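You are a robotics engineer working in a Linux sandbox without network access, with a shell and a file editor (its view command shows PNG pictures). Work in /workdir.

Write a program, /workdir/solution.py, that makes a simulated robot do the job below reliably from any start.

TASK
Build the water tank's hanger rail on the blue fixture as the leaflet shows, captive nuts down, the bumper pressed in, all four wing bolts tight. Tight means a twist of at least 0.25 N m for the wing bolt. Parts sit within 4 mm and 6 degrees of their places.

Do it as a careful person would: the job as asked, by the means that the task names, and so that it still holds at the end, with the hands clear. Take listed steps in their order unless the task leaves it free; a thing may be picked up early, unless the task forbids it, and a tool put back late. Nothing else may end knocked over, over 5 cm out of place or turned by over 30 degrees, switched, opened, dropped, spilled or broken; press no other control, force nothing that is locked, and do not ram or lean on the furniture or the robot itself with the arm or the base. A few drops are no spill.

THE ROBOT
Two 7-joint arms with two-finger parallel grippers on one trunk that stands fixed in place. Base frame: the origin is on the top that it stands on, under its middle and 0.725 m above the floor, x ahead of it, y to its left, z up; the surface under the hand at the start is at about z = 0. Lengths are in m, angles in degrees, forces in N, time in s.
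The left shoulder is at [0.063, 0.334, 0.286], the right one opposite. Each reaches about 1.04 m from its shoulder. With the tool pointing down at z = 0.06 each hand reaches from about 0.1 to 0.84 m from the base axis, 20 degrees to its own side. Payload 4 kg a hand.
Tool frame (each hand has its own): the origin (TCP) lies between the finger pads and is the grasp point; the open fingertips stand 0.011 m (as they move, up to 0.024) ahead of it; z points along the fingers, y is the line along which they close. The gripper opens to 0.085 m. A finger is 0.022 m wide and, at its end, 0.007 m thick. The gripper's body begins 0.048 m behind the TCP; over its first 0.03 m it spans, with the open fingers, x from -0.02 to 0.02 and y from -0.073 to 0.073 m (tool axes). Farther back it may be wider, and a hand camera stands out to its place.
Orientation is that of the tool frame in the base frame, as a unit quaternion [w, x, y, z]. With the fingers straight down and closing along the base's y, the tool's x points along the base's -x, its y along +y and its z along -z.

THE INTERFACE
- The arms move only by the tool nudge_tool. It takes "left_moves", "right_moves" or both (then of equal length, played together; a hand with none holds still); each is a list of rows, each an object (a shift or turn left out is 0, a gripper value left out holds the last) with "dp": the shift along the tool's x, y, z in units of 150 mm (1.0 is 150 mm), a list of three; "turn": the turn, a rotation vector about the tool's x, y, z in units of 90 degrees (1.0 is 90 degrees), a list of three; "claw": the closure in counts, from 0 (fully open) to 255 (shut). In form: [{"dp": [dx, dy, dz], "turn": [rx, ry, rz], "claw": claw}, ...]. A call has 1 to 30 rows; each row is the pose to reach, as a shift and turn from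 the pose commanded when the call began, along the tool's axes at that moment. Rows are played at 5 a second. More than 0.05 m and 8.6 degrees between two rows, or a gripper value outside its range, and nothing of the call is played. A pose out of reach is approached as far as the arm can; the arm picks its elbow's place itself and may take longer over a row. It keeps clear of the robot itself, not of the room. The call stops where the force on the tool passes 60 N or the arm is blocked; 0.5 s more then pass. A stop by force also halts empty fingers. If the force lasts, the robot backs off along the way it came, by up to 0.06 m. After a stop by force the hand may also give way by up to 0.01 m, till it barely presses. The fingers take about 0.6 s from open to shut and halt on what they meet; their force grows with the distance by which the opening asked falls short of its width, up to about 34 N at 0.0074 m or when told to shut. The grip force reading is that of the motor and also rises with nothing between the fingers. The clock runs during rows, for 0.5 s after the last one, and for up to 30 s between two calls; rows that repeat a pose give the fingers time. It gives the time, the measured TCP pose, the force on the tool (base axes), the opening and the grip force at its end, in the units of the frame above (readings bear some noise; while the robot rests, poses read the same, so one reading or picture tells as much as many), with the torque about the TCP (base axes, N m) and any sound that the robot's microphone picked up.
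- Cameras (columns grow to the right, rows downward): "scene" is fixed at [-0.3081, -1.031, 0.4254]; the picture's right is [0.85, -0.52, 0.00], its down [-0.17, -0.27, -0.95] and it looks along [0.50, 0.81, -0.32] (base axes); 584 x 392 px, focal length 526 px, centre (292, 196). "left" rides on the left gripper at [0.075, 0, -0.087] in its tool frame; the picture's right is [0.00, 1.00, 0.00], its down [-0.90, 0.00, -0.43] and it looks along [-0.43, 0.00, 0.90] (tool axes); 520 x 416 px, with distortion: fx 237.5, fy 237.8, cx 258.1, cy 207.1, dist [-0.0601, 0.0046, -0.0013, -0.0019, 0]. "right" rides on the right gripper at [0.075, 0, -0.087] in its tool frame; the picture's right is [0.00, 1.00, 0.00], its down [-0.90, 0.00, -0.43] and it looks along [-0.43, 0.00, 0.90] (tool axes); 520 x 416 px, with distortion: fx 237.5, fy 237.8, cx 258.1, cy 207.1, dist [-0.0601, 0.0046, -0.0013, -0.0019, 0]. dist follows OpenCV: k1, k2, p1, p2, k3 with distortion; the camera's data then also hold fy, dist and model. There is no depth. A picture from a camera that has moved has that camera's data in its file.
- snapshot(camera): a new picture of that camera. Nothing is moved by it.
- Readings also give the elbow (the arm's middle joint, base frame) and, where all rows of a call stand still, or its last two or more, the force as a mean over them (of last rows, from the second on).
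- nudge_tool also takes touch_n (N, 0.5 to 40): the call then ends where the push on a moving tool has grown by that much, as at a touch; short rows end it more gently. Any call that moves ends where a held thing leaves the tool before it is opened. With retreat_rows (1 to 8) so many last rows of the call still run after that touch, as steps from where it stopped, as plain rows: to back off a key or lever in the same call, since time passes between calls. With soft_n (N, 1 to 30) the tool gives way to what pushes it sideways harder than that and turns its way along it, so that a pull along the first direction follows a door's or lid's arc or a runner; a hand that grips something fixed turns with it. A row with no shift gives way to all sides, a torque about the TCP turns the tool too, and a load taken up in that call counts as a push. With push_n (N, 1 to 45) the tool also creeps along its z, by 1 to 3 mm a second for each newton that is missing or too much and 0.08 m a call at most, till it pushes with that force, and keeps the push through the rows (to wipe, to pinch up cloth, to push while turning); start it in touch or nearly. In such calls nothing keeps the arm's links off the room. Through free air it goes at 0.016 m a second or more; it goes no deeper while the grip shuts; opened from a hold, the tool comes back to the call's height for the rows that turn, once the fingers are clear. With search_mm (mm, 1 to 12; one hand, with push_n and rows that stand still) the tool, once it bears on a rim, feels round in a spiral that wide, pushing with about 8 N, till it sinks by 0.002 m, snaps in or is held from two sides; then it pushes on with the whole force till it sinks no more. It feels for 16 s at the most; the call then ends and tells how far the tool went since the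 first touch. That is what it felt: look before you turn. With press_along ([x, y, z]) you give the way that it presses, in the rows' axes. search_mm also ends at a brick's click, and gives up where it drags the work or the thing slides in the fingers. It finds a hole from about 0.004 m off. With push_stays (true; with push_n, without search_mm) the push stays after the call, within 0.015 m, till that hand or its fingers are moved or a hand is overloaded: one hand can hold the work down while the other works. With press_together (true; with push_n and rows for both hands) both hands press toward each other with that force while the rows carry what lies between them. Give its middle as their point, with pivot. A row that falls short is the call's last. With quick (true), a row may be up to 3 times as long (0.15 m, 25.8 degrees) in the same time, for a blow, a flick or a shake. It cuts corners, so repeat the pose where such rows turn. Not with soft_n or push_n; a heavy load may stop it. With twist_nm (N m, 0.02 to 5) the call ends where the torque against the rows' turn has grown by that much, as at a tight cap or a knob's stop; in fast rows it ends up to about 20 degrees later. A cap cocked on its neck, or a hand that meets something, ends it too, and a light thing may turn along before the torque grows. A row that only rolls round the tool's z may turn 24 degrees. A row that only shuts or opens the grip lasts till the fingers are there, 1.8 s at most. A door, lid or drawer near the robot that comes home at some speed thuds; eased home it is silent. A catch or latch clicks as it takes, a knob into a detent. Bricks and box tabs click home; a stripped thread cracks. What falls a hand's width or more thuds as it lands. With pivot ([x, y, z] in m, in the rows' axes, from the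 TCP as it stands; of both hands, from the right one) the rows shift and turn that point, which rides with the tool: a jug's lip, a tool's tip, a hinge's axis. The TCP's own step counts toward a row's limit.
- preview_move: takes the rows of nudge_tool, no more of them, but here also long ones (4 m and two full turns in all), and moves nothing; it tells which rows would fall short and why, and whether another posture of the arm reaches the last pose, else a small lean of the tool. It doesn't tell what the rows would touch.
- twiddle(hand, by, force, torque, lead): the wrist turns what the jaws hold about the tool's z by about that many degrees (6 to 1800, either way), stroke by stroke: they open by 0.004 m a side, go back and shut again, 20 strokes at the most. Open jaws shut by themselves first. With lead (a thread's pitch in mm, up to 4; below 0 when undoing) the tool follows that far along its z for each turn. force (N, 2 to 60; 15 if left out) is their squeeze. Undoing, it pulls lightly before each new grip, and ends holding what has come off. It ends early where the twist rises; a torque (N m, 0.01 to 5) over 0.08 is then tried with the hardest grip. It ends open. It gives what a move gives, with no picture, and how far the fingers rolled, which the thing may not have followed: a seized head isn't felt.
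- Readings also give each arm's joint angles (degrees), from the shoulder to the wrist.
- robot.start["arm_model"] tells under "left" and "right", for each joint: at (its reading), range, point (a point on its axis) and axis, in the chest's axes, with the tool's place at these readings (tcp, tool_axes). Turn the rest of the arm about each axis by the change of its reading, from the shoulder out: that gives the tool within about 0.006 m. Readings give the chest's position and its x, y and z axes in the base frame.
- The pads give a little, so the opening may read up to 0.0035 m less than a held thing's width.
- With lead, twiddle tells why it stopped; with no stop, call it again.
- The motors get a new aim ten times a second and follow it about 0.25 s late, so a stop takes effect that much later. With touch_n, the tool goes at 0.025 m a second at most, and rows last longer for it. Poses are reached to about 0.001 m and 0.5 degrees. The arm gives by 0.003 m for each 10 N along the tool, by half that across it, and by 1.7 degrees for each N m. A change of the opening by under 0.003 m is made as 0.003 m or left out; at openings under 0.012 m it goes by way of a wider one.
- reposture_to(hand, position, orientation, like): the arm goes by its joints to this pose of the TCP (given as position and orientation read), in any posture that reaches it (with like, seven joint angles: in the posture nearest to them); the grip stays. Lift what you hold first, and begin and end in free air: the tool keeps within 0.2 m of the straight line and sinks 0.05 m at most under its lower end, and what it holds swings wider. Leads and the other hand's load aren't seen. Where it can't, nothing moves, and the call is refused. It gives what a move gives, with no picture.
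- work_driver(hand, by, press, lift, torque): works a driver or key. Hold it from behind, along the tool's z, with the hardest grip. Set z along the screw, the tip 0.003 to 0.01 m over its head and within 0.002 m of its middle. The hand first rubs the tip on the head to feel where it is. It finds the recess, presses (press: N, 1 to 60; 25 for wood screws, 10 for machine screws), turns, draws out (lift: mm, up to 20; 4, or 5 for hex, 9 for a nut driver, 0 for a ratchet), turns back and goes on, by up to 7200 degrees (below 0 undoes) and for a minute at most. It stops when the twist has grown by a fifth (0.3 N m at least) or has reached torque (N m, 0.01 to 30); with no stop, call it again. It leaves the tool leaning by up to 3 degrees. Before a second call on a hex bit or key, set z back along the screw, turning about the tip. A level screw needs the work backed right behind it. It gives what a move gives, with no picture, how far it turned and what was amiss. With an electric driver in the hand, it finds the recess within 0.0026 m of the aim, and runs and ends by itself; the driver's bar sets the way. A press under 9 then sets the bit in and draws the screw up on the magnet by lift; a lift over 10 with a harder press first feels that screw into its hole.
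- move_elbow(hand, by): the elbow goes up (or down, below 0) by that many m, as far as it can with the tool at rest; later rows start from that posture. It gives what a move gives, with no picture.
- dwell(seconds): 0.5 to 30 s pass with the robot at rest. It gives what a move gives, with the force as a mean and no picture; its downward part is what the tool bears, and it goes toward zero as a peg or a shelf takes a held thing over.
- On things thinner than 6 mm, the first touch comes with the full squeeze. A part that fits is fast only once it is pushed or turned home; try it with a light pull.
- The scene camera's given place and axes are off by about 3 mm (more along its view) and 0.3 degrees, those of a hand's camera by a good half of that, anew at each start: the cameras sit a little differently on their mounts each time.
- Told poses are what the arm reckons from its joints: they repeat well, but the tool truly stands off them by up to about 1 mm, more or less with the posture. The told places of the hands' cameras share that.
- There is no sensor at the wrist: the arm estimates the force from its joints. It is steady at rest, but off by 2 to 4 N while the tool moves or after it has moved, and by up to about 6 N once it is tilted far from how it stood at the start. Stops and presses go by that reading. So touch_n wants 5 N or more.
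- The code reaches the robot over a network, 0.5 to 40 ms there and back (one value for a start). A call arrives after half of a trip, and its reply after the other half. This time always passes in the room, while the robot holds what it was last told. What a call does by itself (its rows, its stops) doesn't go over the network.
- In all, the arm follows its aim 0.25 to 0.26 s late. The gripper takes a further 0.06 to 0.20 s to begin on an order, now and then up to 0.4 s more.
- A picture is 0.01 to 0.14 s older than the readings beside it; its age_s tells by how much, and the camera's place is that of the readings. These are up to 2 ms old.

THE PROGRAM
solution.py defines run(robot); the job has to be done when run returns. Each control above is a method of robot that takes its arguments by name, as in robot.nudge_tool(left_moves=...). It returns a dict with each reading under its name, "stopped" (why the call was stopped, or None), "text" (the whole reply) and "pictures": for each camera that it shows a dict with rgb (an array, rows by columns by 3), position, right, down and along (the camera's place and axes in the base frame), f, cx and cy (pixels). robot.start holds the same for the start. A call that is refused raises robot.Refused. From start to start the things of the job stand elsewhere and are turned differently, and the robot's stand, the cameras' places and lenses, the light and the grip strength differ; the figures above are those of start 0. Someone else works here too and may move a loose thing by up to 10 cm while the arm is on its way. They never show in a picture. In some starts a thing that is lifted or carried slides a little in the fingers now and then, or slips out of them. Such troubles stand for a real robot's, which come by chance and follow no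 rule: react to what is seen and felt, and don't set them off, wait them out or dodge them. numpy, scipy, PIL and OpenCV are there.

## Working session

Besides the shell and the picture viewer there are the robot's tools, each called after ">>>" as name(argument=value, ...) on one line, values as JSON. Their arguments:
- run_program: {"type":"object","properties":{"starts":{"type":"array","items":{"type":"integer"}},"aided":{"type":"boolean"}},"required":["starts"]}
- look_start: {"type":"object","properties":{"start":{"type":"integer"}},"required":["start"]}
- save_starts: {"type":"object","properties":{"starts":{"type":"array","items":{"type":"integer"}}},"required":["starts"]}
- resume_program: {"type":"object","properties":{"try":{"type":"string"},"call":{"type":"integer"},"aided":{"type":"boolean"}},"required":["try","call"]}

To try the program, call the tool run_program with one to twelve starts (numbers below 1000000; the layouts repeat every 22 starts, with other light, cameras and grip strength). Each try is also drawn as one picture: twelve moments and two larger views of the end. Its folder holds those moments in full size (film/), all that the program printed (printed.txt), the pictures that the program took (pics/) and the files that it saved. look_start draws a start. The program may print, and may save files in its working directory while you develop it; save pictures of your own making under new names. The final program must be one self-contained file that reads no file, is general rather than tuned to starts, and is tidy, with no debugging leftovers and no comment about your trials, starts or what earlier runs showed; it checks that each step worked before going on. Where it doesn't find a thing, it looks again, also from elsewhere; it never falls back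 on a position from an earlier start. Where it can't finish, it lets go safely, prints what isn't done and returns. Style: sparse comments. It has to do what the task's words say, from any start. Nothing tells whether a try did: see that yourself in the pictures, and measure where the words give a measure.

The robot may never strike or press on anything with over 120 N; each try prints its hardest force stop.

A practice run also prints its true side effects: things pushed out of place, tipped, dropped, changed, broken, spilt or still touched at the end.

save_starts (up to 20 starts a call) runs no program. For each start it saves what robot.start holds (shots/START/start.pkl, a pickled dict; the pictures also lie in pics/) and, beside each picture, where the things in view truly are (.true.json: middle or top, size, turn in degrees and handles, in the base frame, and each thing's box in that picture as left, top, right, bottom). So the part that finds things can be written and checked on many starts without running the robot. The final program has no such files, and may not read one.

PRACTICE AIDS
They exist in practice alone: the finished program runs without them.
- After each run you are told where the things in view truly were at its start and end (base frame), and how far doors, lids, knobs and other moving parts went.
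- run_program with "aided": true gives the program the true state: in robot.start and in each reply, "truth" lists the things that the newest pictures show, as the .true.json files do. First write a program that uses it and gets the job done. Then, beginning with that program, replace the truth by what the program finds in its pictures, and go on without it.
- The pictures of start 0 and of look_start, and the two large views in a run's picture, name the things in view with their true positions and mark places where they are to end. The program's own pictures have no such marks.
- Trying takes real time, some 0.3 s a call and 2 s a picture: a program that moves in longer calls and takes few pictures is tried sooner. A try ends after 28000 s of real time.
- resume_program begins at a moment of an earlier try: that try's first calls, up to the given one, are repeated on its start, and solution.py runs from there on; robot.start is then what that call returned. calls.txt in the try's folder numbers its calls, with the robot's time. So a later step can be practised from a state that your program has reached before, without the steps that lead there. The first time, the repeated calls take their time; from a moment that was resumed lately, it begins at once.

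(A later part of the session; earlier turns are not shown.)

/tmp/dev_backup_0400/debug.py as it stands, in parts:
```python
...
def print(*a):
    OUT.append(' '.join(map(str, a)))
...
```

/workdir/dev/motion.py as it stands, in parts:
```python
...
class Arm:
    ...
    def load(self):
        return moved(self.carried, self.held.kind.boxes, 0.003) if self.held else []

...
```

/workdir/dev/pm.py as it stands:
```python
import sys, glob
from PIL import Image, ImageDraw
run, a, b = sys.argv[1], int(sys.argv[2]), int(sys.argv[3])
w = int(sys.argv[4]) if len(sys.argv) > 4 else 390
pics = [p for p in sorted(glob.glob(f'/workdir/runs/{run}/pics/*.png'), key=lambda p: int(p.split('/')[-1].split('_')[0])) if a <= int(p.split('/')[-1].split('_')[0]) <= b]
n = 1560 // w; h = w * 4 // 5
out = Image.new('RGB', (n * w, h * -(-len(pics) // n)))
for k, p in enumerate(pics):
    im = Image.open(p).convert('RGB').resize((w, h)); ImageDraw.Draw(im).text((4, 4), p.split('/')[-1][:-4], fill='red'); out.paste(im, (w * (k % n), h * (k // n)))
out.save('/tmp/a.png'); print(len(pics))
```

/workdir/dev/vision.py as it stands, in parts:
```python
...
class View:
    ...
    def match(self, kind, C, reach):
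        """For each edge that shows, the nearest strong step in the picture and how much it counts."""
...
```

View /tmp/a.png

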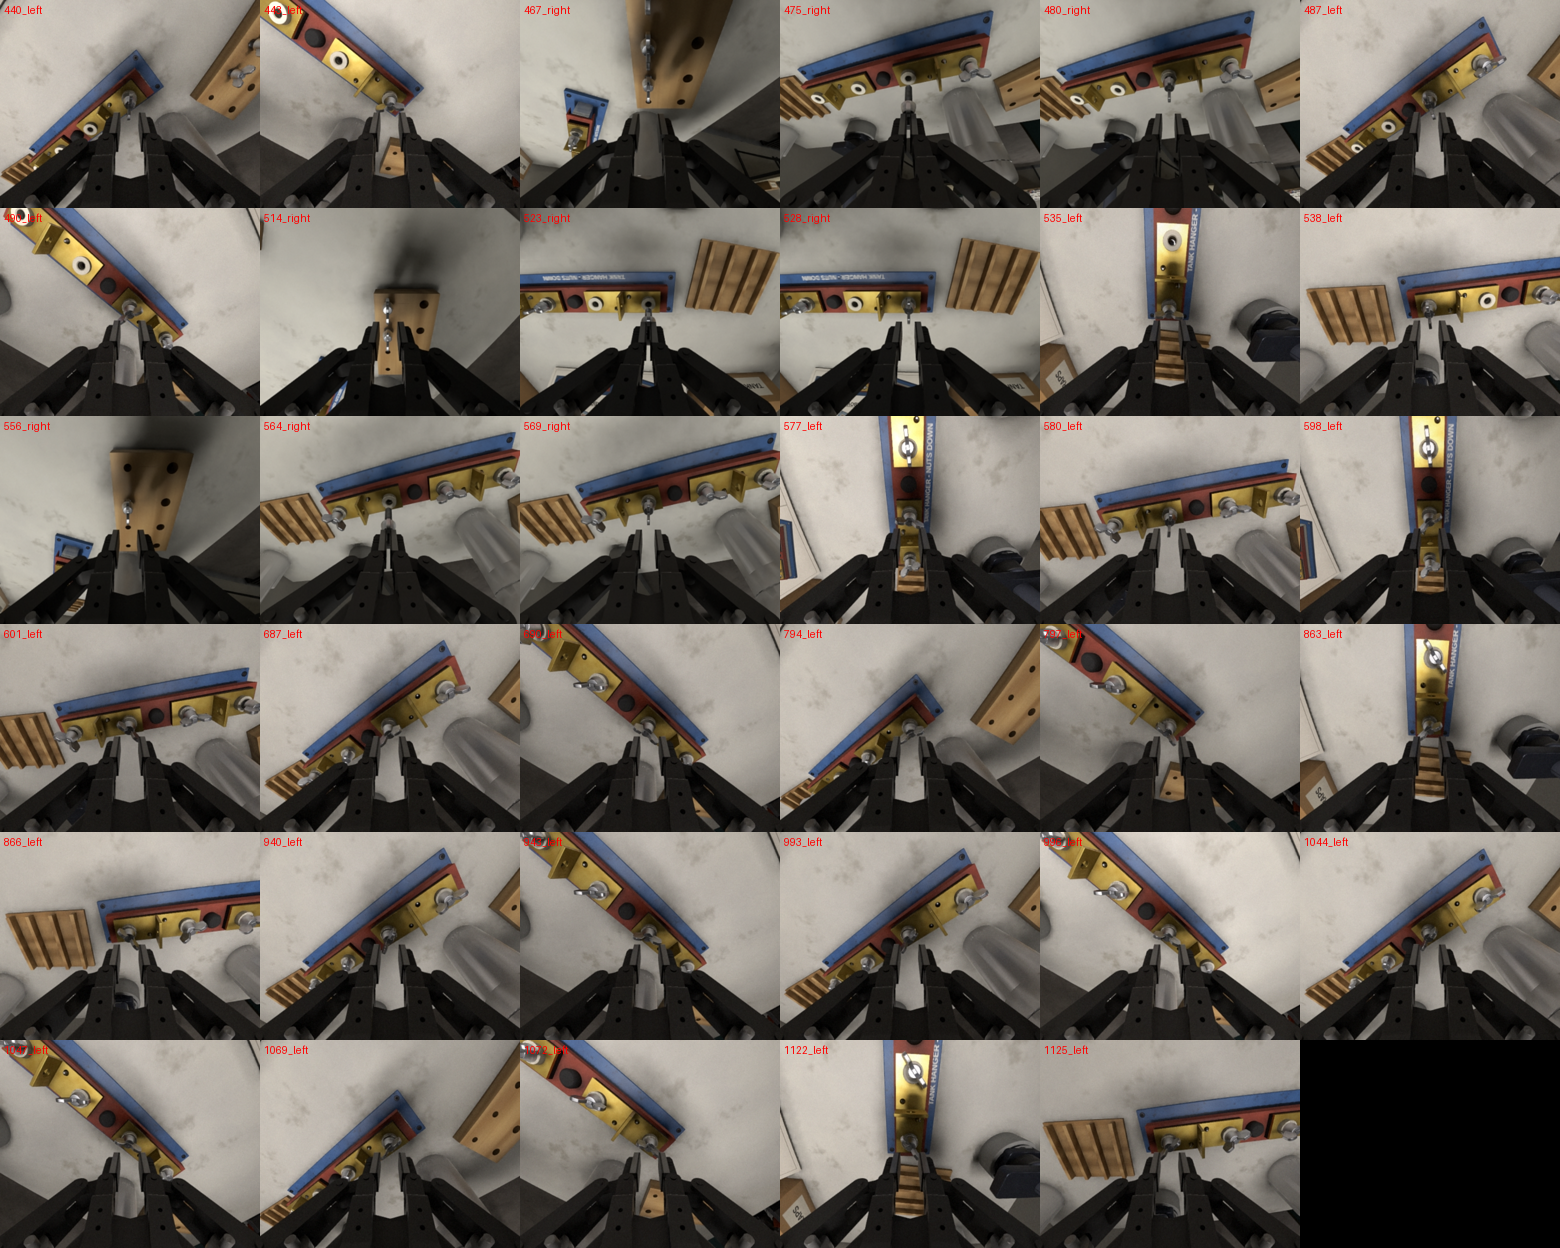

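```bash
cd /workdir; awk '{d=$2-p; p=$2; if ($1>=470) printf "%s%.1f%s ", ($1%10==0? "["$1"]":""), d, ($4=="nudge_tool"?"":substr($4,1,1))}' runs/056_start211/calls.txt | fold -w 220; echo; cut -d' ' -f4 runs/056_start211/calls.txt | sort | uniq -c; cat runs/056_start211/pics/687_left.json | head -c 600; sed -n '/def __getattr__/,/return call/p' dev/debug.py | head -14
```

```text
[470]1.1 0.0s 1.0 1.9 1.1 1.3 1.3 3.7r 3.6r 1.1 [480]0.0s 1.7 3.5 0.9 1.3 0.0s 4.1r 3.7r 0.9 3.4r [490]1.1 0.9 0.0s 1.9 0.9 0.0s 1.5 0.8 1.9 1.0 [500]3.4 1.9 3.5 0.9 1.1 3.8 0.9 0.9 4.4r 0.9 [510]1.9r 1.1 0.0s 1.0 1.9 1.
1 1.5 1.3 5.4r 1.1 [520]0.0s 1.7 3.5 1.4 1.3 0.0s 3.5r 3.1r 0.9 4.4r [530]1.1 0.9 0.0s 2.0 0.9 0.0s 1.4 0.9 1.9 1.1 [540]2.7 1.1 3.6 0.9 1.1 3.5 1.0 0.9 1.5 2.1r [550]2.0r 1.2 0.9 0.0s 1.9 0.9 0.0s 2.1 0.9 1.9 [560]0.9 3
.6 0.9 3.5 0.9 1.1 3.6 0.9 3.5 0.9 [570]1.1 3.6 1.1 3.5 0.9 1.1 4.4 1.0 3.5 0.9 [580]1.1 3.6 1.1 3.6 0.9 0.9 4.5 0.9 3.5 0.9 [590]1.6 3.5 1.1 3.5 0.9 1.1 4.6 1.5 3.6 0.9 [600]0.9 1.3 3.5 1.1 3.5 0.9 0.9 0.9 3.5 1.9 [610]
3.5 0.9 0.9 1.2 2.5 1.6 0.7 1.0 1.1 1.1 [620]1.1 1.1 1.2 1.0 0.8 1.7 1.1 1.1 3.6 0.9 [630]1.1 2.1 1.1 1.4 0.9 1.3 2.2r 1.1 0.9 0.0s [640]1.9 0.9 0.0s 3.2 0.9 1.9 1.1 1.2 1.5 1.1 [650]1.5 1.1 1.6 1.1 1.6 1.1 1.6 1.1 1.6 1
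.1 [660]1.2 1.3 1.3 1.1 1.2 1.1 1.4 1.1 1.7 1.1 [670]1.7 1.1 1.7 1.3 1.5 1.2 1.4 0.9 0.9 0.9 [680]0.9 1.3 1.1 3.7 0.9 1.1 4.1 1.1 3.7 1.0 [690]1.1 3.6 1.1 3.7 0.9 1.1 4.1 1.2 3.6 0.9 [700]1.1 3.6 1.1 3.7 0.9 1.1 3.7 1.1 
3.6 0.9 [710]1.1 3.7 1.1 3.7 0.9 0.9 3.6 1.1 3.6 1.0 [720]1.1 3.6 1.1 3.7 0.9 0.9 3.6 1.1 3.6 0.9 [730]1.2 3.0 0.7 1.3 0.9 1.6 1.3 0.9 1.1 1.6r [740]1.6r 1.1 1.0 0.0s 2.0 0.9 0.0s 3.3 0.9 1.9 [750]1.0 1.2 1.2 3.9 0.9 1.1
 3.9 1.1 4.0 0.9 [760]1.1 4.4 1.1 3.9 0.9 1.1 4.4 1.1 3.9 0.9 [770]1.1 4.5 1.1 3.9 0.9 1.2 3.8 1.2 3.9 0.9 [780]0.9 3.9 1.1 3.9 0.9 1.1 3.9 1.5 3.9 0.9 [790]0.9 1.1 5.0 1.2 3.8 0.9 1.1 5.4 1.1 3.9 [800]0.9 1.1 3.8 1.1 0.
9 1.1 1.2 2.7r 1.8r 1.1 [810]0.9 0.0s 2.0 0.9 0.0s 1.9 0.9 1.9 0.9 3.2 [820]1.1 3.4 0.9 1.1 3.2 1.1 3.3 0.9 1.1 3.3 [830]1.1 3.3 0.9 1.1 3.4 1.1 3.3 0.9 1.1 3.3 [840]1.1 3.3 0.9 0.9 3.2 1.0 3.2 0.9 1.1 3.3 [850]1.5 3.4 0
.9 0.9 0.9 3.3 1.1 3.2 0.9 1.1 [860]4.0 1.1 3.3 0.9 1.1 3.3 1.5 3.3 1.0 0.8 [870]1.2 1.8 0.6 0.7 0.9 1.1 0.7 0.9 1.0 1.6 [880]0.9 1.1 1.0 2.8r 1.1 0.9 0.0s 1.9 1.0 0.0s [890]2.5 0.9 1.9 0.9 0.9 1.5 1.1 1.5 1.1 1.5 [900]1
.1 1.6 1.1 1.6 1.1 1.4 1.1 1.4 1.1 1.2 [910]1.1 1.0 1.1 1.3 1.1 1.4 1.3 1.5 1.1 1.4 [920]1.2 1.3 1.3 1.4 1.1 0.9 0.9 0.9 1.2 1.2 [930]1.6 0.9 0.9 1.0 1.9r 1.8r 1.1 0.9 0.0s 1.9 [940]0.9 0.0s 3.1 0.9 1.9 1.1 1.1 1.6 1.1 1
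.4 [950]1.1 1.5 1.1 1.7 1.1 1.5 1.1 1.9 1.3 1.5 [960]1.5 1.5 1.7 1.5 1.5 1.5 1.5 1.5 1.5 1.7 [970]1.5 1.5 1.6 1.7 1.3 1.6 1.1 0.9 0.9 1.2 [980]1.1 0.9 0.9 1.0 1.9r 1.8r 1.1 1.0 0.0s 1.8 [990]0.9 0.0s 2.6 0.9 1.9 0.9 1.2 
1.1 1.1 0.9 [1000]1.2 1.3r 3.2r 1.4r 1.3 2.4 2.5 1.3 1.1 0.9 [1010]4.9r 1.2 0.8 0.1s 2.0 0.9 0.0s 2.9 0.8 2.0 [1020]0.9 0.9 1.6 1.1 1.7 1.1 1.6 1.1 1.8 1.1 [1030]1.9 1.1 1.7 1.1 1.6 1.3 1.4 1.3 0.9 1.3 [1040]1.3 1.3 1.6 
1.3 1.9 1.3 1.9 1.1 1.6 1.2 [1050]1.3 0.9 0.9 0.9 1.1 0.9 1.2 1.7 0.9 0.9 [1060]1.2 2.9r 1.9r 1.1 0.9 0.0s 2.0 0.9 0.0s 1.8 [1070]0.9 1.9 0.9 1.2 1.4 1.1 1.2 1.1 1.3 1.1 [1080]1.4 1.1 1.4 0.9 1.2 1.1 1.2 1.1 1.1 1.1 [109
0]1.1 1.1 1.2 1.1 1.2 1.1 1.3 1.1 1.2 1.1 [1100]1.3 1.1 1.1 0.9 1.0 0.8 1.0 1.1 1.1 1.0 [1110]1.1 1.1 2.0r 1.3 2.6 2.5 1.3 1.1 0.9 0.9 [1120]3.6r 1.7r 
     26 dwell
    859 nudge_tool
    128 reposture_to
    108 snapshot
{"position": [0.2701, -0.2751, 0.2346], "right": [-0.6017, -0.7987, -0.002], "down": [-0.7213, 0.5422, 0.4311], "along": [-0.3433, 0.2608, -0.9023], "f": 237.5, "cx": 258.1, "cy": 207.1, "fy": 237.8, "dist": [-0.0601, 0.0046, -0.0013, -0.0019, 0], "model": "radial", "age_s": 0.041}    def __getattr__(s, name):
        f = getattr(s.r, name)
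        def call(**k):
            STATE['calls'] += 1
            try: r = f(**k)
            except s.Refused as e:
                STATE['calls'] -= 1; print('  c%d %s REFUSED %s' % (STATE['calls'], name, e)); raise
            if r.get('truth'):
                STATE['truth'] = r['truth']; TRUTHS.append((STATE['calls'], r['truth']))
            if 'heard' in r and 'keys' not in STATE: STATE['keys'] = 1; print('  heard key', repr(r['heard']))
            if name in ('snapshot', 'preview_move'): return r
            h = k.get('hand') or ('left' if 'left_moves' in k else 'right' if 'right_moves' in k else None)
            if h:
                opts = {a: (np.round(b, 2).tolist() if not isinstance(b, (str, bool)) else b) for a, b in k.items() if a not in ('left_moves', 'right_moves', 'hand', 'position', 'orientation', 'like', 'press_along')}
```

```bash
cd /workdir; cat > dev/probe.py <<'E'
def run(robot):
    s = robot.start
    print('\n'.join(l for l in s['text'].split('\n') if not l.startswith(('right', 'chest'))))
    tr = robot.snapshot(camera='left').get('truth') or []
    tr2 = robot.snapshot(camera='scene').get('truth') or []
    seen = set()
    for t in tr + tr2:
        c = tuple(round(x * 1000, 1) for x in t['centre'])
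        if (t['name'], c) not in seen and abs(c[0] - 210) < 30 and c[2] > 30:
            seen.add((t['name'], c)); print(t['name'][-7:], c, t['yaw'], t['tilt'], end='; ')
E
cp dev/probe.py solution.py
```

```text
(no output)
```

>>> resume_program(try="056_start211", call=616, aided=true)

```text
start 211: the program ran to its end; ended at 1130 s after 2 calls; force stops 1, the hardest at 106 N; side effects: th bolt2 is still touched; picture: runs/057_start211/film.png
truly, at the start (base frame, m): welded anchor plate middle [0.147, 0.175, 0.021], turned -96.0 degrees; welded anchor plate middle [0.138, 0.086, 0.021], turned -96.0 degrees; welded anchor plate middle [0.227, 0.167, 0.021], turned -96.0 degrees; welded anchor plate middle [0.218, 0.077, 0.021], turned -96.0 degrees; channel rail middle [0.344, -0.199, 0.009], turned -89.0 degrees; rubber pad middle [0.304, 0.145, 0.004], turned -90.0 degrees; strap bracket middle [0.25, -0.505, 0.017], turned -103.0 degrees; rubber pad middle [0.394, 0.094, 0.004], turned -107.0 degrees; strap bracket middle [0.368, -0.453, 0.017], turned -88.0 degrees; flanged bush middle [0.039, -0.46, 0.03], turned -66.0 degrees; flanged bush middle [0.061, -0.51, 0.03], turned -66.0 degrees; flanged bush middle [0.083, -0.559, 0.03], turned -66.0 degrees; flanged bush middle [0.105, -0.608, 0.03], turned -66.0 degrees; wing bolt middle [0.095, -0.435, 0.036], turned -66.0 degrees; wing bolt middle [0.117, -0.484, 0.036], turned -66.0 degrees; wing bolt middle [0.14, -0.534, 0.036], turned -66.0 degrees
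truly, at the end (base frame, m): welded anchor plate middle [0.21, -0.32, 0.038], turned -90.0 degrees; channel rail middle [0.211, -0.184, 0.047], turned -90.0 degrees; rubber pad middle [0.21, -0.094, 0.06], turned -90.0 degrees; strap bracket middle [0.207, -0.274, 0.081], turned -90.0 degrees; rubber pad middle [0.21, -0.274, 0.06], turned -89.0 degrees; strap bracket middle [0.207, -0.094, 0.081], turned -90.0 degrees; flanged bush middle [0.209, -0.32, 0.068], turned -15.0 degrees; flanged bush middle [0.208, -0.229, 0.067], turned 15.0 degrees; flanged bush middle [0.208, -0.14, 0.067], turned -105.0 degrees; wing bolt middle [0.208, -0.32, 0.072], turned -99.0 degrees; wing bolt middle [0.205, -0.229, 0.078], turned -85.0 degrees; wing bolt middle [0.207, -0.14, 0.07], turned -39.0 degrees; wing bolt middle [0.209, -0.05, 0.072], turned -142.0 degrees; rubber bumper middle [0.209, -0.184, 0.061], turned 56.0 degrees; parts board middle [0.182, 0.126, 0.012], turned -96.0 degrees; parts board middle [0.099, -0.522, 0.015], turned -66.0 degrees
clock: 1130.2
left_position: [0.2112, -0.1478, 0.1126]
left_orientation: [0.003, 0.826, -0.564, 0.003]
left_ft_force: [0.0, -3.5, -0.6]
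left_mean force: [-0.07, -3.5, -0.51]
left_torque: [-0.19, -0.29, 0.13]
left_grip_width: 0.0155
left_grasp_force: 17.6
left_joint angles: [60.0, 39.2, -20.0, 91.3, 16.0, 51.8, -17.0]
left_elbow: [0.197, 0.104, 0.6131]
left joints allow a turn about the tool's z of: [230.0, -210.0]
stops so far: 1, the hardest at 106 N
r plate (212.0, -140.0, 44.0) -94.0 11; r plate (212.0, -229.0, 44.0) -89.0 11; r plate (210.0, -50.0, 38.0) -90.0 2; r plate (210.0, -320.0, 38.0) -90.0 3; el rail (211.0, -184.0, 47.0) -90.0 11; ber pad (210.0, -94.0, 60.0) -90.0 11; bracket (207.0, -274.0, 81.0) -90.0 11; ber pad (210.0, -274.0, 60.0) -89.0 11; bracket (207.0, -94.0, 81.0) -90.0 11; ed bush (209.0, -320.0, 68.0) -15.0 9; ed bush (208.0, -229.0, 67.0) 15.0 11; ed bush (208.0, -140.0, 67.0) -105.0 11; ed bush (209.0, -49.0, 68.0) -16.0 8; ng bolt (208.0, -320.0, 72.0) -99.0 3; ng bolt (205.0, -229.0, 78.0) -85.0 11; ng bolt (207.0, -140.0, 70.0) -39.0 11; ng bolt (209.0, -50.0, 72.0) -142.0 2;  bumper (209.0, -184.0, 61.0) 56.0 11;
```

```bash
cd /workdir; cat dev/tt.py; cat > /tmp/j.py <<'E'
import pickle, glob, re, numpy as np, collections
tot = collections.Counter(); hit = collections.Counter()
for d in sorted(glob.glob('/workdir/runs/052*') + glob.glob('/workdir/runs/054*')):
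    TR = pickle.load(open(d + '/truths.pkl', 'rb'))
    lines = {int(m.group(1)): l for l in open(d + '/out.txt') if (m := re.match(r'  c(\d+) t', l))}
    first = min(int(m.group(1)) for l in open(d + '/out.txt') if (m := re.match(r'\* \[c(\d+) p\d+\] wings', l)))
    prev = None; pw = None
    for c, tr in TR:
        if c not in lines: continue
        l = lines[c]; w = float(re.search(r' w([\d.]+) ', l).group(1)); z = float(re.search(r'p\[[^,]+, [^,]+, ([\d.-]+)', l).group(1))
        cur = {(t['name'], round(t['centre'][1] / 0.045 + 0.3)): t for t in tr if abs(t['centre'][0] - 0.21) < 0.02 and 0.03 < t['centre'][2] < 0.09}
        if prev and c > first:
            kind = 'far' if z > 135 or 'repos' in l else 'stroke' if 'twist_nm' in l else 'shut' if w < pw - 3 else 'open' if w > pw + 3 else 'swing' if w > 40 else 'other'
            mv = [(k[0][-5:], np.linalg.norm(np.array(cur[k]['centre']) - prev[k]['centre']) * 1000, abs((cur[k]['yaw'] - prev[k]['yaw'] + 90) % 180 - 90)) for k in cur if k in prev and 'bolt' not in k[0]]
            n = sum(m[1] > 1.3 or m[2] > 6 for m in mv)
            tot[kind] += 1
            if n >= 2:
                hit[kind] += 1; print(d[-3:], c, kind, n, l.split(' p[')[1][:110].strip())
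        prev, pw = cur, w
print(tot, hit)
E
python3 /tmp/j.py
```

```text
"""changes of the true state from call to call: tt.py RUN [mm] [deg]"""
import pickle,sys,numpy as np
T=pickle.load(open('/workdir/runs/%s/truths.pkl'%sys.argv[1],'rb'))
mm=float(sys.argv[2]) if len(sys.argv)>2 else 1.5; dg=float(sys.argv[3]) if len(sys.argv)>3 else 3
print(len(T),'truths')
prev=None
for c,t in T:
    if prev:
        ch=[]
        for p in prev:
            cs=[x for x in t if x['name']==p['name']]
            if not cs: continue
            x=min(cs,key=lambda x:np.linalg.norm(np.array(x['centre'])-p['centre']))
            d=(np.array(x['centre'])-p['centre'])*1000; dy=(x['yaw']-p['yaw']+180)%360-180
            if np.linalg.norm(d)<40 and (np.abs(d).max()>mm or dg<abs(dy) and not('bolt' in x['name'] and abs(dy)>30) or abs(x['tilt']-p['tilt'])>1):
                ch.append('%s@%.0f(%.0f %.0f %.0f|%.0f t%d)'%(p['name'].split()[-1][:4],p['centre'][1]*1000,*d,dy,x['tilt']))
        if ch: print('c%d'%c,' '.join(ch))
    prev=t
133 535 stroke 5 210.9, 258.8, 119.8] f[-1.0, -0.0, 3.0] m[0.21, -0.34, 0.1] w14.4 g1
133 545 far 2 210.7, 259.3, 149.3] f[0.0, -0.0, 0.0] m[0.23, 0.05, -0.07] w20.4 g0
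133 596 stroke 3 210.6, 259.6, 113.7] f[-1.0, -1.0, 3.0] m[0.17, -0.09, 0.08] w14.4 g1
133 756 stroke 2 210.1, 79.8, 111.6] f[1.0, -2.0, -0.0] m[0.23, 0.18, 0.05] w13.6 g0
134 505 stroke 2 210.3, 80.0, 118.7] f[-1.0, -1.0, 1.0] m[0.24, -0.18, -0.02] w14.0 g0
134 546 far 2 210.4, 259.3, 149.2] f[1.0, -1.0, 3.0] m[0.11, 0.08, -0.12] w20.3 g0
138 579 stroke 4 209.4, 169.7, 115.2] f[0.0, 0.0, 0.0] m[0.01, 0.05, -0.06] w14.4 g0
138 609 stroke 5 209.8, 169.9, 111.6] f[-1.0, 1.0, -0.0] m[0.08, 0.0, -0.06] w14.8 g1 STOP stopped in row 7 (right hand): the t
145 509 stroke 3 210.1, -140.0, 120.2] f[1.0, 1.0, -1.0] m[0.07, 0.02, 0.18] w14.1 g0
145 621 stroke 3 210.2, -140.0, 113.3] f[0.0, -0.0, 1.0] m[0.37, -0.03, 0.09] w14.7 g1
145 699 stroke 2 211.1, -229.8, 112.5] f[0.0, 0.0, 0.0] m[0.06, -0.03, -0.02] w10.3 g0 STOP stopped in row 9 (left hand): the t
147 517 stroke 2 209.3, -140.1, 119.9] f[-1.0, 2.0, -0.0] m[-0.29, -0.06, 0.13] w14.4 g2
147 610 stroke 4 209.2, -230.2, 115.6] f[1.0, -1.0, -1.0] m[0.12, 0.12, 0.12] w14.4 g0
149 575 open 2 210.5, -141.0, 119.6] f[0.0, -1.0, 1.0] m[0.09, 0.24, 0.0] w48.1 g0
149 579 stroke 2 209.2, -141.2, 119.9] f[-2.0, 2.0, 1.0] m[0.01, 0.08, 0.13] w14.3 g1
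150 532 stroke 6 209.8, 80.3, 119.4] f[0.0, -1.0, -1.0] m[0.27, 0.03, 0.1] w14.7 g0
153 682 far 4 209.8, 260.0, 149.3] f[-0.0, -2.0, -2.0] m[0.63, 0.2, -0.04] w20.5 g0
Counter({'far': 978, 'swing': 874, 'open': 543, 'shut': 537, 'stroke': 526, 'other': 364}) Counter({'stroke': 13, 'far': 3, 'open': 1})
```

>>> resume_program(try="056_start211", call=614, aided=true)

```text
start 211: the program ran to its end; ended at 1128 s after 2 calls; force stops 1, the hardest at 106 N; side effects: th bolt2 is still touched; picture: runs/058_start211/film.png
truly, at the start (base frame, m): welded anchor plate middle [0.147, 0.175, 0.021], turned -96.0 degrees; welded anchor plate middle [0.138, 0.086, 0.021], turned -96.0 degrees; welded anchor plate middle [0.227, 0.167, 0.021], turned -96.0 degrees; welded anchor plate middle [0.218, 0.077, 0.021], turned -96.0 degrees; channel rail middle [0.344, -0.199, 0.009], turned -89.0 degrees; rubber pad middle [0.304, 0.145, 0.004], turned -90.0 degrees; strap bracket middle [0.25, -0.505, 0.017], turned -103.0 degrees; rubber pad middle [0.394, 0.094, 0.004], turned -107.0 degrees; strap bracket middle [0.368, -0.453, 0.017], turned -88.0 degrees; flanged bush middle [0.039, -0.46, 0.03], turned -66.0 degrees; flanged bush middle [0.061, -0.51, 0.03], turned -66.0 degrees; flanged bush middle [0.083, -0.559, 0.03], turned -66.0 degrees; flanged bush middle [0.105, -0.608, 0.03], turned -66.0 degrees; wing bolt middle [0.095, -0.435, 0.036], turned -66.0 degrees; wing bolt middle [0.117, -0.484, 0.036], turned -66.0 degrees; wing bolt middle [0.14, -0.534, 0.036], turned -66.0 degrees
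truly, at the end (base frame, m): welded anchor plate middle [0.21, -0.32, 0.038], turned -90.0 degrees; channel rail middle [0.211, -0.184, 0.047], turned -90.0 degrees; rubber pad middle [0.21, -0.094, 0.06], turned -90.0 degrees; strap bracket middle [0.207, -0.274, 0.081], turned -90.0 degrees; rubber pad middle [0.21, -0.274, 0.06], turned -89.0 degrees; strap bracket middle [0.207, -0.094, 0.081], turned -90.0 degrees; flanged bush middle [0.209, -0.32, 0.068], turned -15.0 degrees; flanged bush middle [0.208, -0.229, 0.067], turned 15.0 degrees; flanged bush middle [0.208, -0.14, 0.067], turned -105.0 degrees; wing bolt middle [0.208, -0.32, 0.072], turned -99.0 degrees; wing bolt middle [0.205, -0.229, 0.078], turned -85.0 degrees; wing bolt middle [0.207, -0.14, 0.07], turned -39.0 degrees; wing bolt middle [0.209, -0.05, 0.072], turned -142.0 degrees; rubber bumper middle [0.209, -0.184, 0.061], turned 56.0 degrees; parts board middle [0.182, 0.126, 0.012], turned -96.0 degrees; parts board middle [0.099, -0.522, 0.015], turned -66.0 degrees
clock: 1127.9
left_position: [0.2111, -0.1473, 0.1127]
left_orientation: [0.001, 0.843, -0.537, 0.005]
left_ft_force: [-0.2, -1.0, 1.4]
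left_torque: [-0.32, -0.22, -0.05]
left_grip_width: 0.0148
left_grasp_force: 7.4
left_joint angles: [60.7, 38.9, -18.9, 91.5, 15.4, 51.6, -20.2]
left_elbow: [0.1941, 0.1041, 0.6139]
left joints allow a turn about the tool's z of: [230.0, -200.0]
stops so far: 1, the hardest at 106 N
stopped in row 7 (left hand): the torque grew by the amount asked; the commanded pose is now the measured one
r plate (212.0, -140.0, 44.0) -94.0 11; r plate (212.0, -229.0, 44.0) -89.0 11; r plate (210.0, -50.0, 38.0) -90.0 2; r plate (210.0, -320.0, 38.0) -90.0 3; el rail (211.0, -184.0, 47.0) -90.0 11; ber pad (210.0, -94.0, 60.0) -90.0 11; bracket (207.0, -274.0, 81.0) -90.0 11; ber pad (210.0, -274.0, 60.0) -89.0 11; bracket (207.0, -94.0, 81.0) -90.0 11; ed bush (209.0, -320.0, 68.0) -15.0 9; ed bush (208.0, -229.0, 67.0) 15.0 11; ed bush (208.0, -140.0, 67.0) -105.0 11; ed bush (209.0, -50.0, 68.0) -16.0 8; ng bolt (208.0, -320.0, 72.0) -99.0 3; ng bolt (205.0, -229.0, 78.0) -85.0 11; ng bolt (207.0, -140.0, 70.0) -39.0 11; ng bolt (209.0, -50.0, 72.0) -142.0 2;  bumper (209.0, -184.0, 61.0) 56.0 11;
```

```bash
cd /workdir; for d in runs/052* runs/054*; do awk '/\] twist/{s=$(NF-1)} /checkpoint/{if(s!="")printf "%s ", s; s=""}' $d/out.txt | sed 's/|[-0-9.]*//g'; done; echo; python3 dev/pm.py 056_start206 200 300 312
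```

```text
68.9 68.8 68.8 68.9 77.3 68.9 68.9 68.8 68.8 68.8 69.2 68.8 68.9 68.8 68.9 68.8 68.9 69.0 68.9 68.8 68.9 68.9 68.9 68.8 68.9 69.0 68.9 68.8 68.8 68.9 68.9 68.9 68.8 68.9 68.9 68.9 68.9 
17
```

View /tmp/a.png

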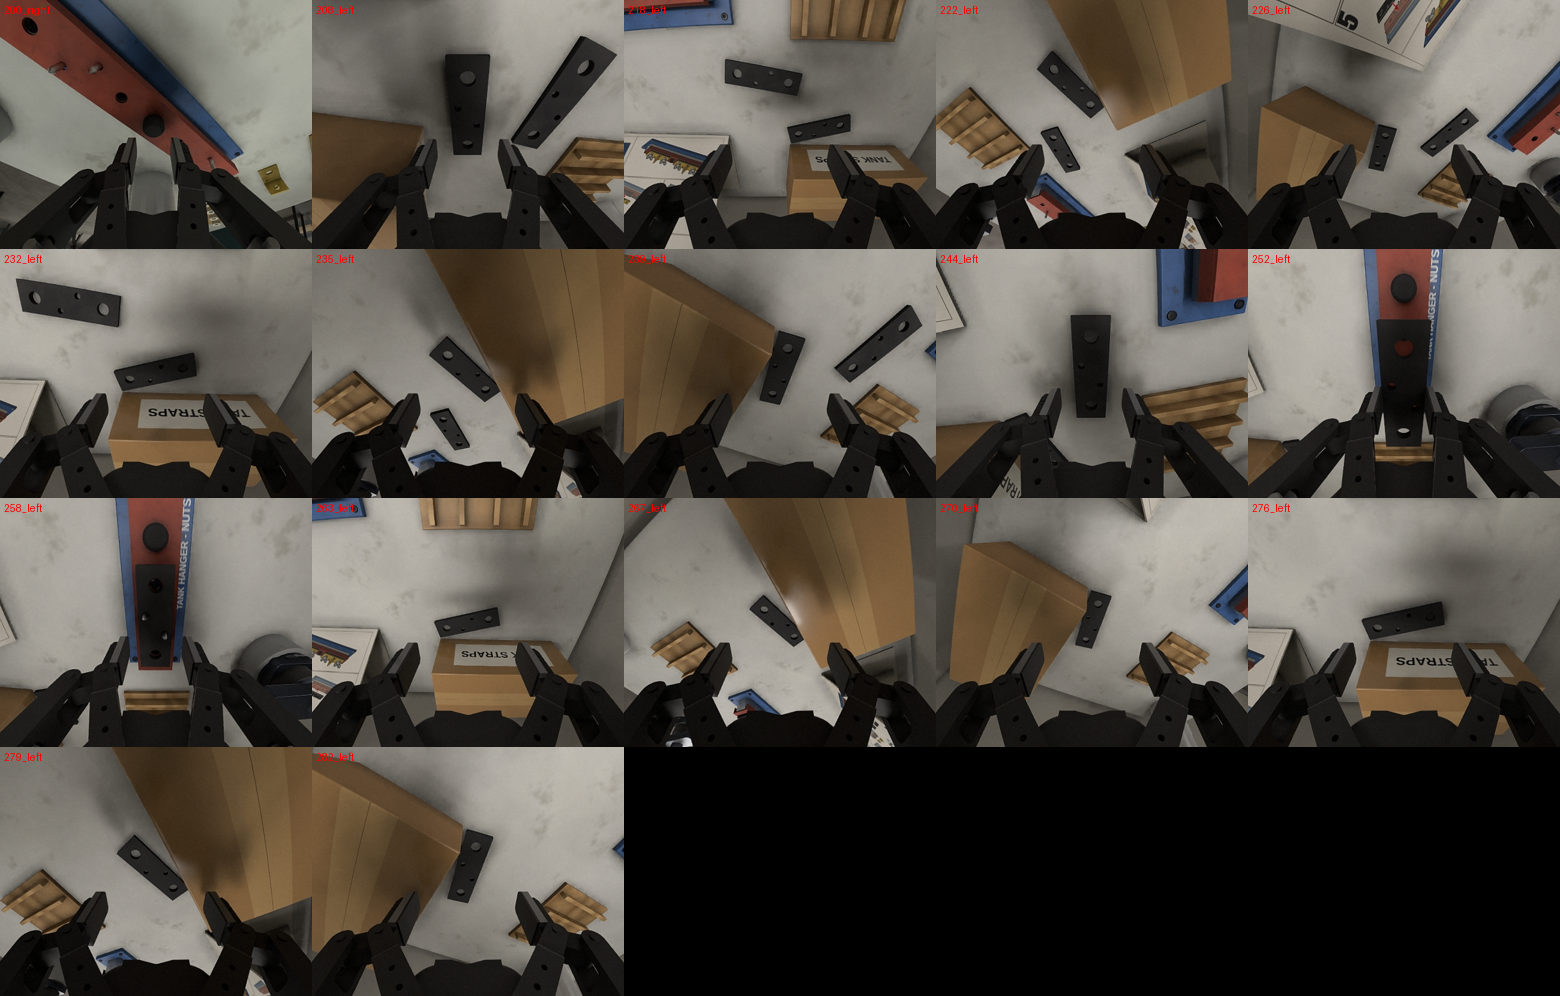

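```bash
cd /workdir; cat > /tmp/b.py <<'E'
import glob, json, numpy as np
from PIL import Image, ImageDraw
# pictures taken with wide-open jaws shortly after a bush was put, cropped round the fixture
tiles = []
for run, lo, hi in (('055_start202', 380, 560), ('055_start203', 330, 560), ('055_start205', 330, 500), ('056_start212', 330, 560), ('056_start209', 480, 640)):
    pics = sorted(glob.glob(f'/workdir/runs/{run}/pics/*.png'), key=lambda p: int(p.split('/')[-1].split('_')[0]))
    print(run, ' '.join(p.split('/')[-1][:5].replace('_', '') for p in pics if lo <= int(p.split('/')[-1].split('_')[0]) <= hi))
E
python3 /tmp/b.py; for d in runs/052* runs/054*; do grep "refit bush\|plan wing\|checkpoint" $d/out.txt | awk '/plan wing/{f=1;next} /checkpoint/{f=0} f&&/refit bush/{for(i=1;i<=NF;i++) if($i=="met") printf "%s ", $(i+1)}'; echo; done
```

```text
055_start202 385l 393l 397l 405r 413r 417r 425l 428l 431l 435l 439l 442l 446l 451l 455l 461r 469r 475r 483l 491l 495l 502r 511r 515r 523l 526l 529l 535r 544r 547r 550r 555r 558r
055_start203 340l 351r 360r 364r 369r 372r 375r 380r 383r 386r 391r 394r 398r 405l 413l 418l 425r 434r 438r 443r 451r 455r 462r 471r 475r 480r 483r 486r 491r 494r 497r 502r 505r 508r 514l 522l 527l 535r 538r 541r 545r 553r 559r
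055_start205 341l 349l 354l 361r 369r 374r 382l 390l 394l 400l 403l 406l 410l 414l 417l 421l 425l 428l 432l 440l 445l 453r 461r 465r 473l 477l 480l 485r 493r 498r
056_start212 334r 345r 353r 357r 365l 368l 371l 375l 378l 382l 386l 391l 395l 402r 410r 415r 421r 429r 433r 442l 450l 454l 459l 463l 466l 470l 473l 476l 481l 484l 487l 491l 499l 504l 512r 520r 524r 531l 534l 538l 543r 551r 556r
056_start209 486r 494r 500r 506l 509l 526r 536r 541r 546r 552r 555r 559r 563r 566r 569r 574r 577r 580r 584r 593r 598r 603r 606r 609r 616l 619l 637r
0.94 1.00 0.98 0.92 
0.86 0.89 0.94 0.97 
0.94 0.95 0.95 0.94 
0.94 0.93 0.95 0.92 
0.88 0.95 0.97 0.97 
0.87 0.98 0.94 0.98 
0.94 0.89 0.97 0.92 
0.93 0.94 0.86 0.92 
0.96 0.97 0.98 0.92 
```

```bash
cd /workdir; ls dev; wc -l dev/*.py | tail -40; cat dev/mk.sh; cat dev/fin.py
```

```text
all.sh
base.py
cell.py
debug.py
dr.py
drop.py
endv.py
ev.sh
fake.py
fin.py
flip.py
geo.py
job.py
jolt.py
kin.py
mk.sh
mont.py
motion.py
off.py
plan.py
pm.py
pops.py
probe.py
pv.py
search.py
shapes.py
show.sh
solids.py
sub.py
te.py
th.py
th2.py
th3.py
tl.py
tp.py
ts.py
ts2.py
ts3.py
tt.py
tv.py
vision.py
x1.py
xbase.py
    56 dev/base.py
   201 dev/cell.py
   100 dev/debug.py
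    14 dev/dr.py
    38 dev/drop.py
    19 dev/endv.py
    16 dev/fake.py
    33 dev/fin.py
    44 dev/flip.py
    37 dev/geo.py
   612 dev/job.py
    23 dev/jolt.py
   164 dev/kin.py
    12 dev/mont.py
   302 dev/motion.py
    11 dev/off.py
   244 dev/plan.py
    10 dev/pm.py
    14 dev/pops.py
    10 dev/probe.py
     7 dev/pv.py
   167 dev/search.py
   159 dev/shapes.py
    90 dev/solids.py
    10 dev/sub.py
    46 dev/te.py
    20 dev/th.py
     4 dev/th2.py
    37 dev/th3.py
     6 dev/tl.py
    66 dev/tp.py
    21 dev/ts.py
    24 dev/ts2.py
    14 dev/ts3.py
    18 dev/tt.py
    67 dev/tv.py
   246 dev/vision.py
     6 dev/x1.py
    44 dev/xbase.py
  3012 total
#!/bin/bash
cd /workdir; cat dev/{kin,solids,shapes,vision,search,motion,plan,cell,job,debug}.py "$@" > solution.py; python3 -c "
import solution" && rm -rf __pycache__
import ast, re, sys
parts = 'kin solids shapes vision search motion plan cell job'.split()
text = ''.join(open(f'/workdir/dev/{p}.py').read() for p in parts)
text = ''.join(l for l in text.splitlines(True) if not re.match(r'\s*(note|checkpoint)\(', l))
out = sys.argv[1] if len(sys.argv) > 1 else '/workdir/solution.py'
open(out, 'w').write(text)
tree = ast.parse(text)
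assert not re.search(r'\b(note|checkpoint|traceback|pickle|truth|open)\(?\b(?<!open)', text.replace('open ', '')) , re.findall(r'.*\b(?:note|checkpoint|traceback|pickle|truth)\b.*', text)
loads = [n.id for n in ast.walk(tree) if isinstance(n, ast.Name) and isinstance(n.ctx, ast.Load)]
attrs = [n.attr for n in ast.walk(tree) if isinstance(n, ast.Attribute) and isinstance(n.ctx, ast.Load)]
strings = [n.value for n in ast.walk(tree) if isinstance(n, ast.Constant) and isinstance(n.value, str)]
for n in ast.walk(tree):
    if isinstance(n, (ast.FunctionDef, ast.ClassDef)) and n.name not in loads + attrs and not n.name.startswith('__') and n.name != 'run':
        print('unused def', n.name)
    if isinstance(n, ast.Attribute) and isinstance(n.ctx, ast.Store) and n.attr not in attrs + strings:
        print('unused attr', n.attr, n.lineno)
    if isinstance(n, ast.FunctionDef):
        used = {m.id for m in ast.walk(n) if isinstance(m, ast.Name) and isinstance(m.ctx, ast.Load)}
        made = {m.id for m in ast.walk(n) if isinstance(m, ast.Name) and isinstance(m.ctx, ast.Store)}
        made |= {a.arg for a in n.args.args} | {h.name for h in ast.walk(n) if isinstance(h, ast.ExceptHandler) and h.name}
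        for v in made - used - {'_', 'self'}:
            print('unused local', v, 'in', n.name)
for n in tree.body:
    names = [m.id for m in ast.walk(n) if isinstance(m, ast.Name) and isinstance(m.ctx, ast.Store)] if isinstance(n, ast.Assign) else \
        [(a.asname or a.name) for a in n.names] if isinstance(n, (ast.Import, ast.ImportFrom)) else []
    for v in names:
        if v not in loads and v != '_': print('unused global', v)
import builtins
defined = {m.id for m in ast.walk(tree) if isinstance(m, ast.Name) and isinstance(m.ctx, ast.Store)} | {n.name for n in ast.walk(tree) if isinstance(n, (ast.FunctionDef, ast.ClassDef, ast.ExceptHandler))} | {a.arg for a in ast.walk(tree) if isinstance(a, ast.arg)} | {(a.asname or a.name) for a in ast.walk(tree) if isinstance(a, ast.alias)} | set(dir(builtins))
print('undefined', set(loads) - defined)
for k, l in enumerate(text.splitlines(), 1):
    if len(l) > 120: print('long', k, len(l), l.strip()[:60])
print(len(text.splitlines()), 'lines')
```

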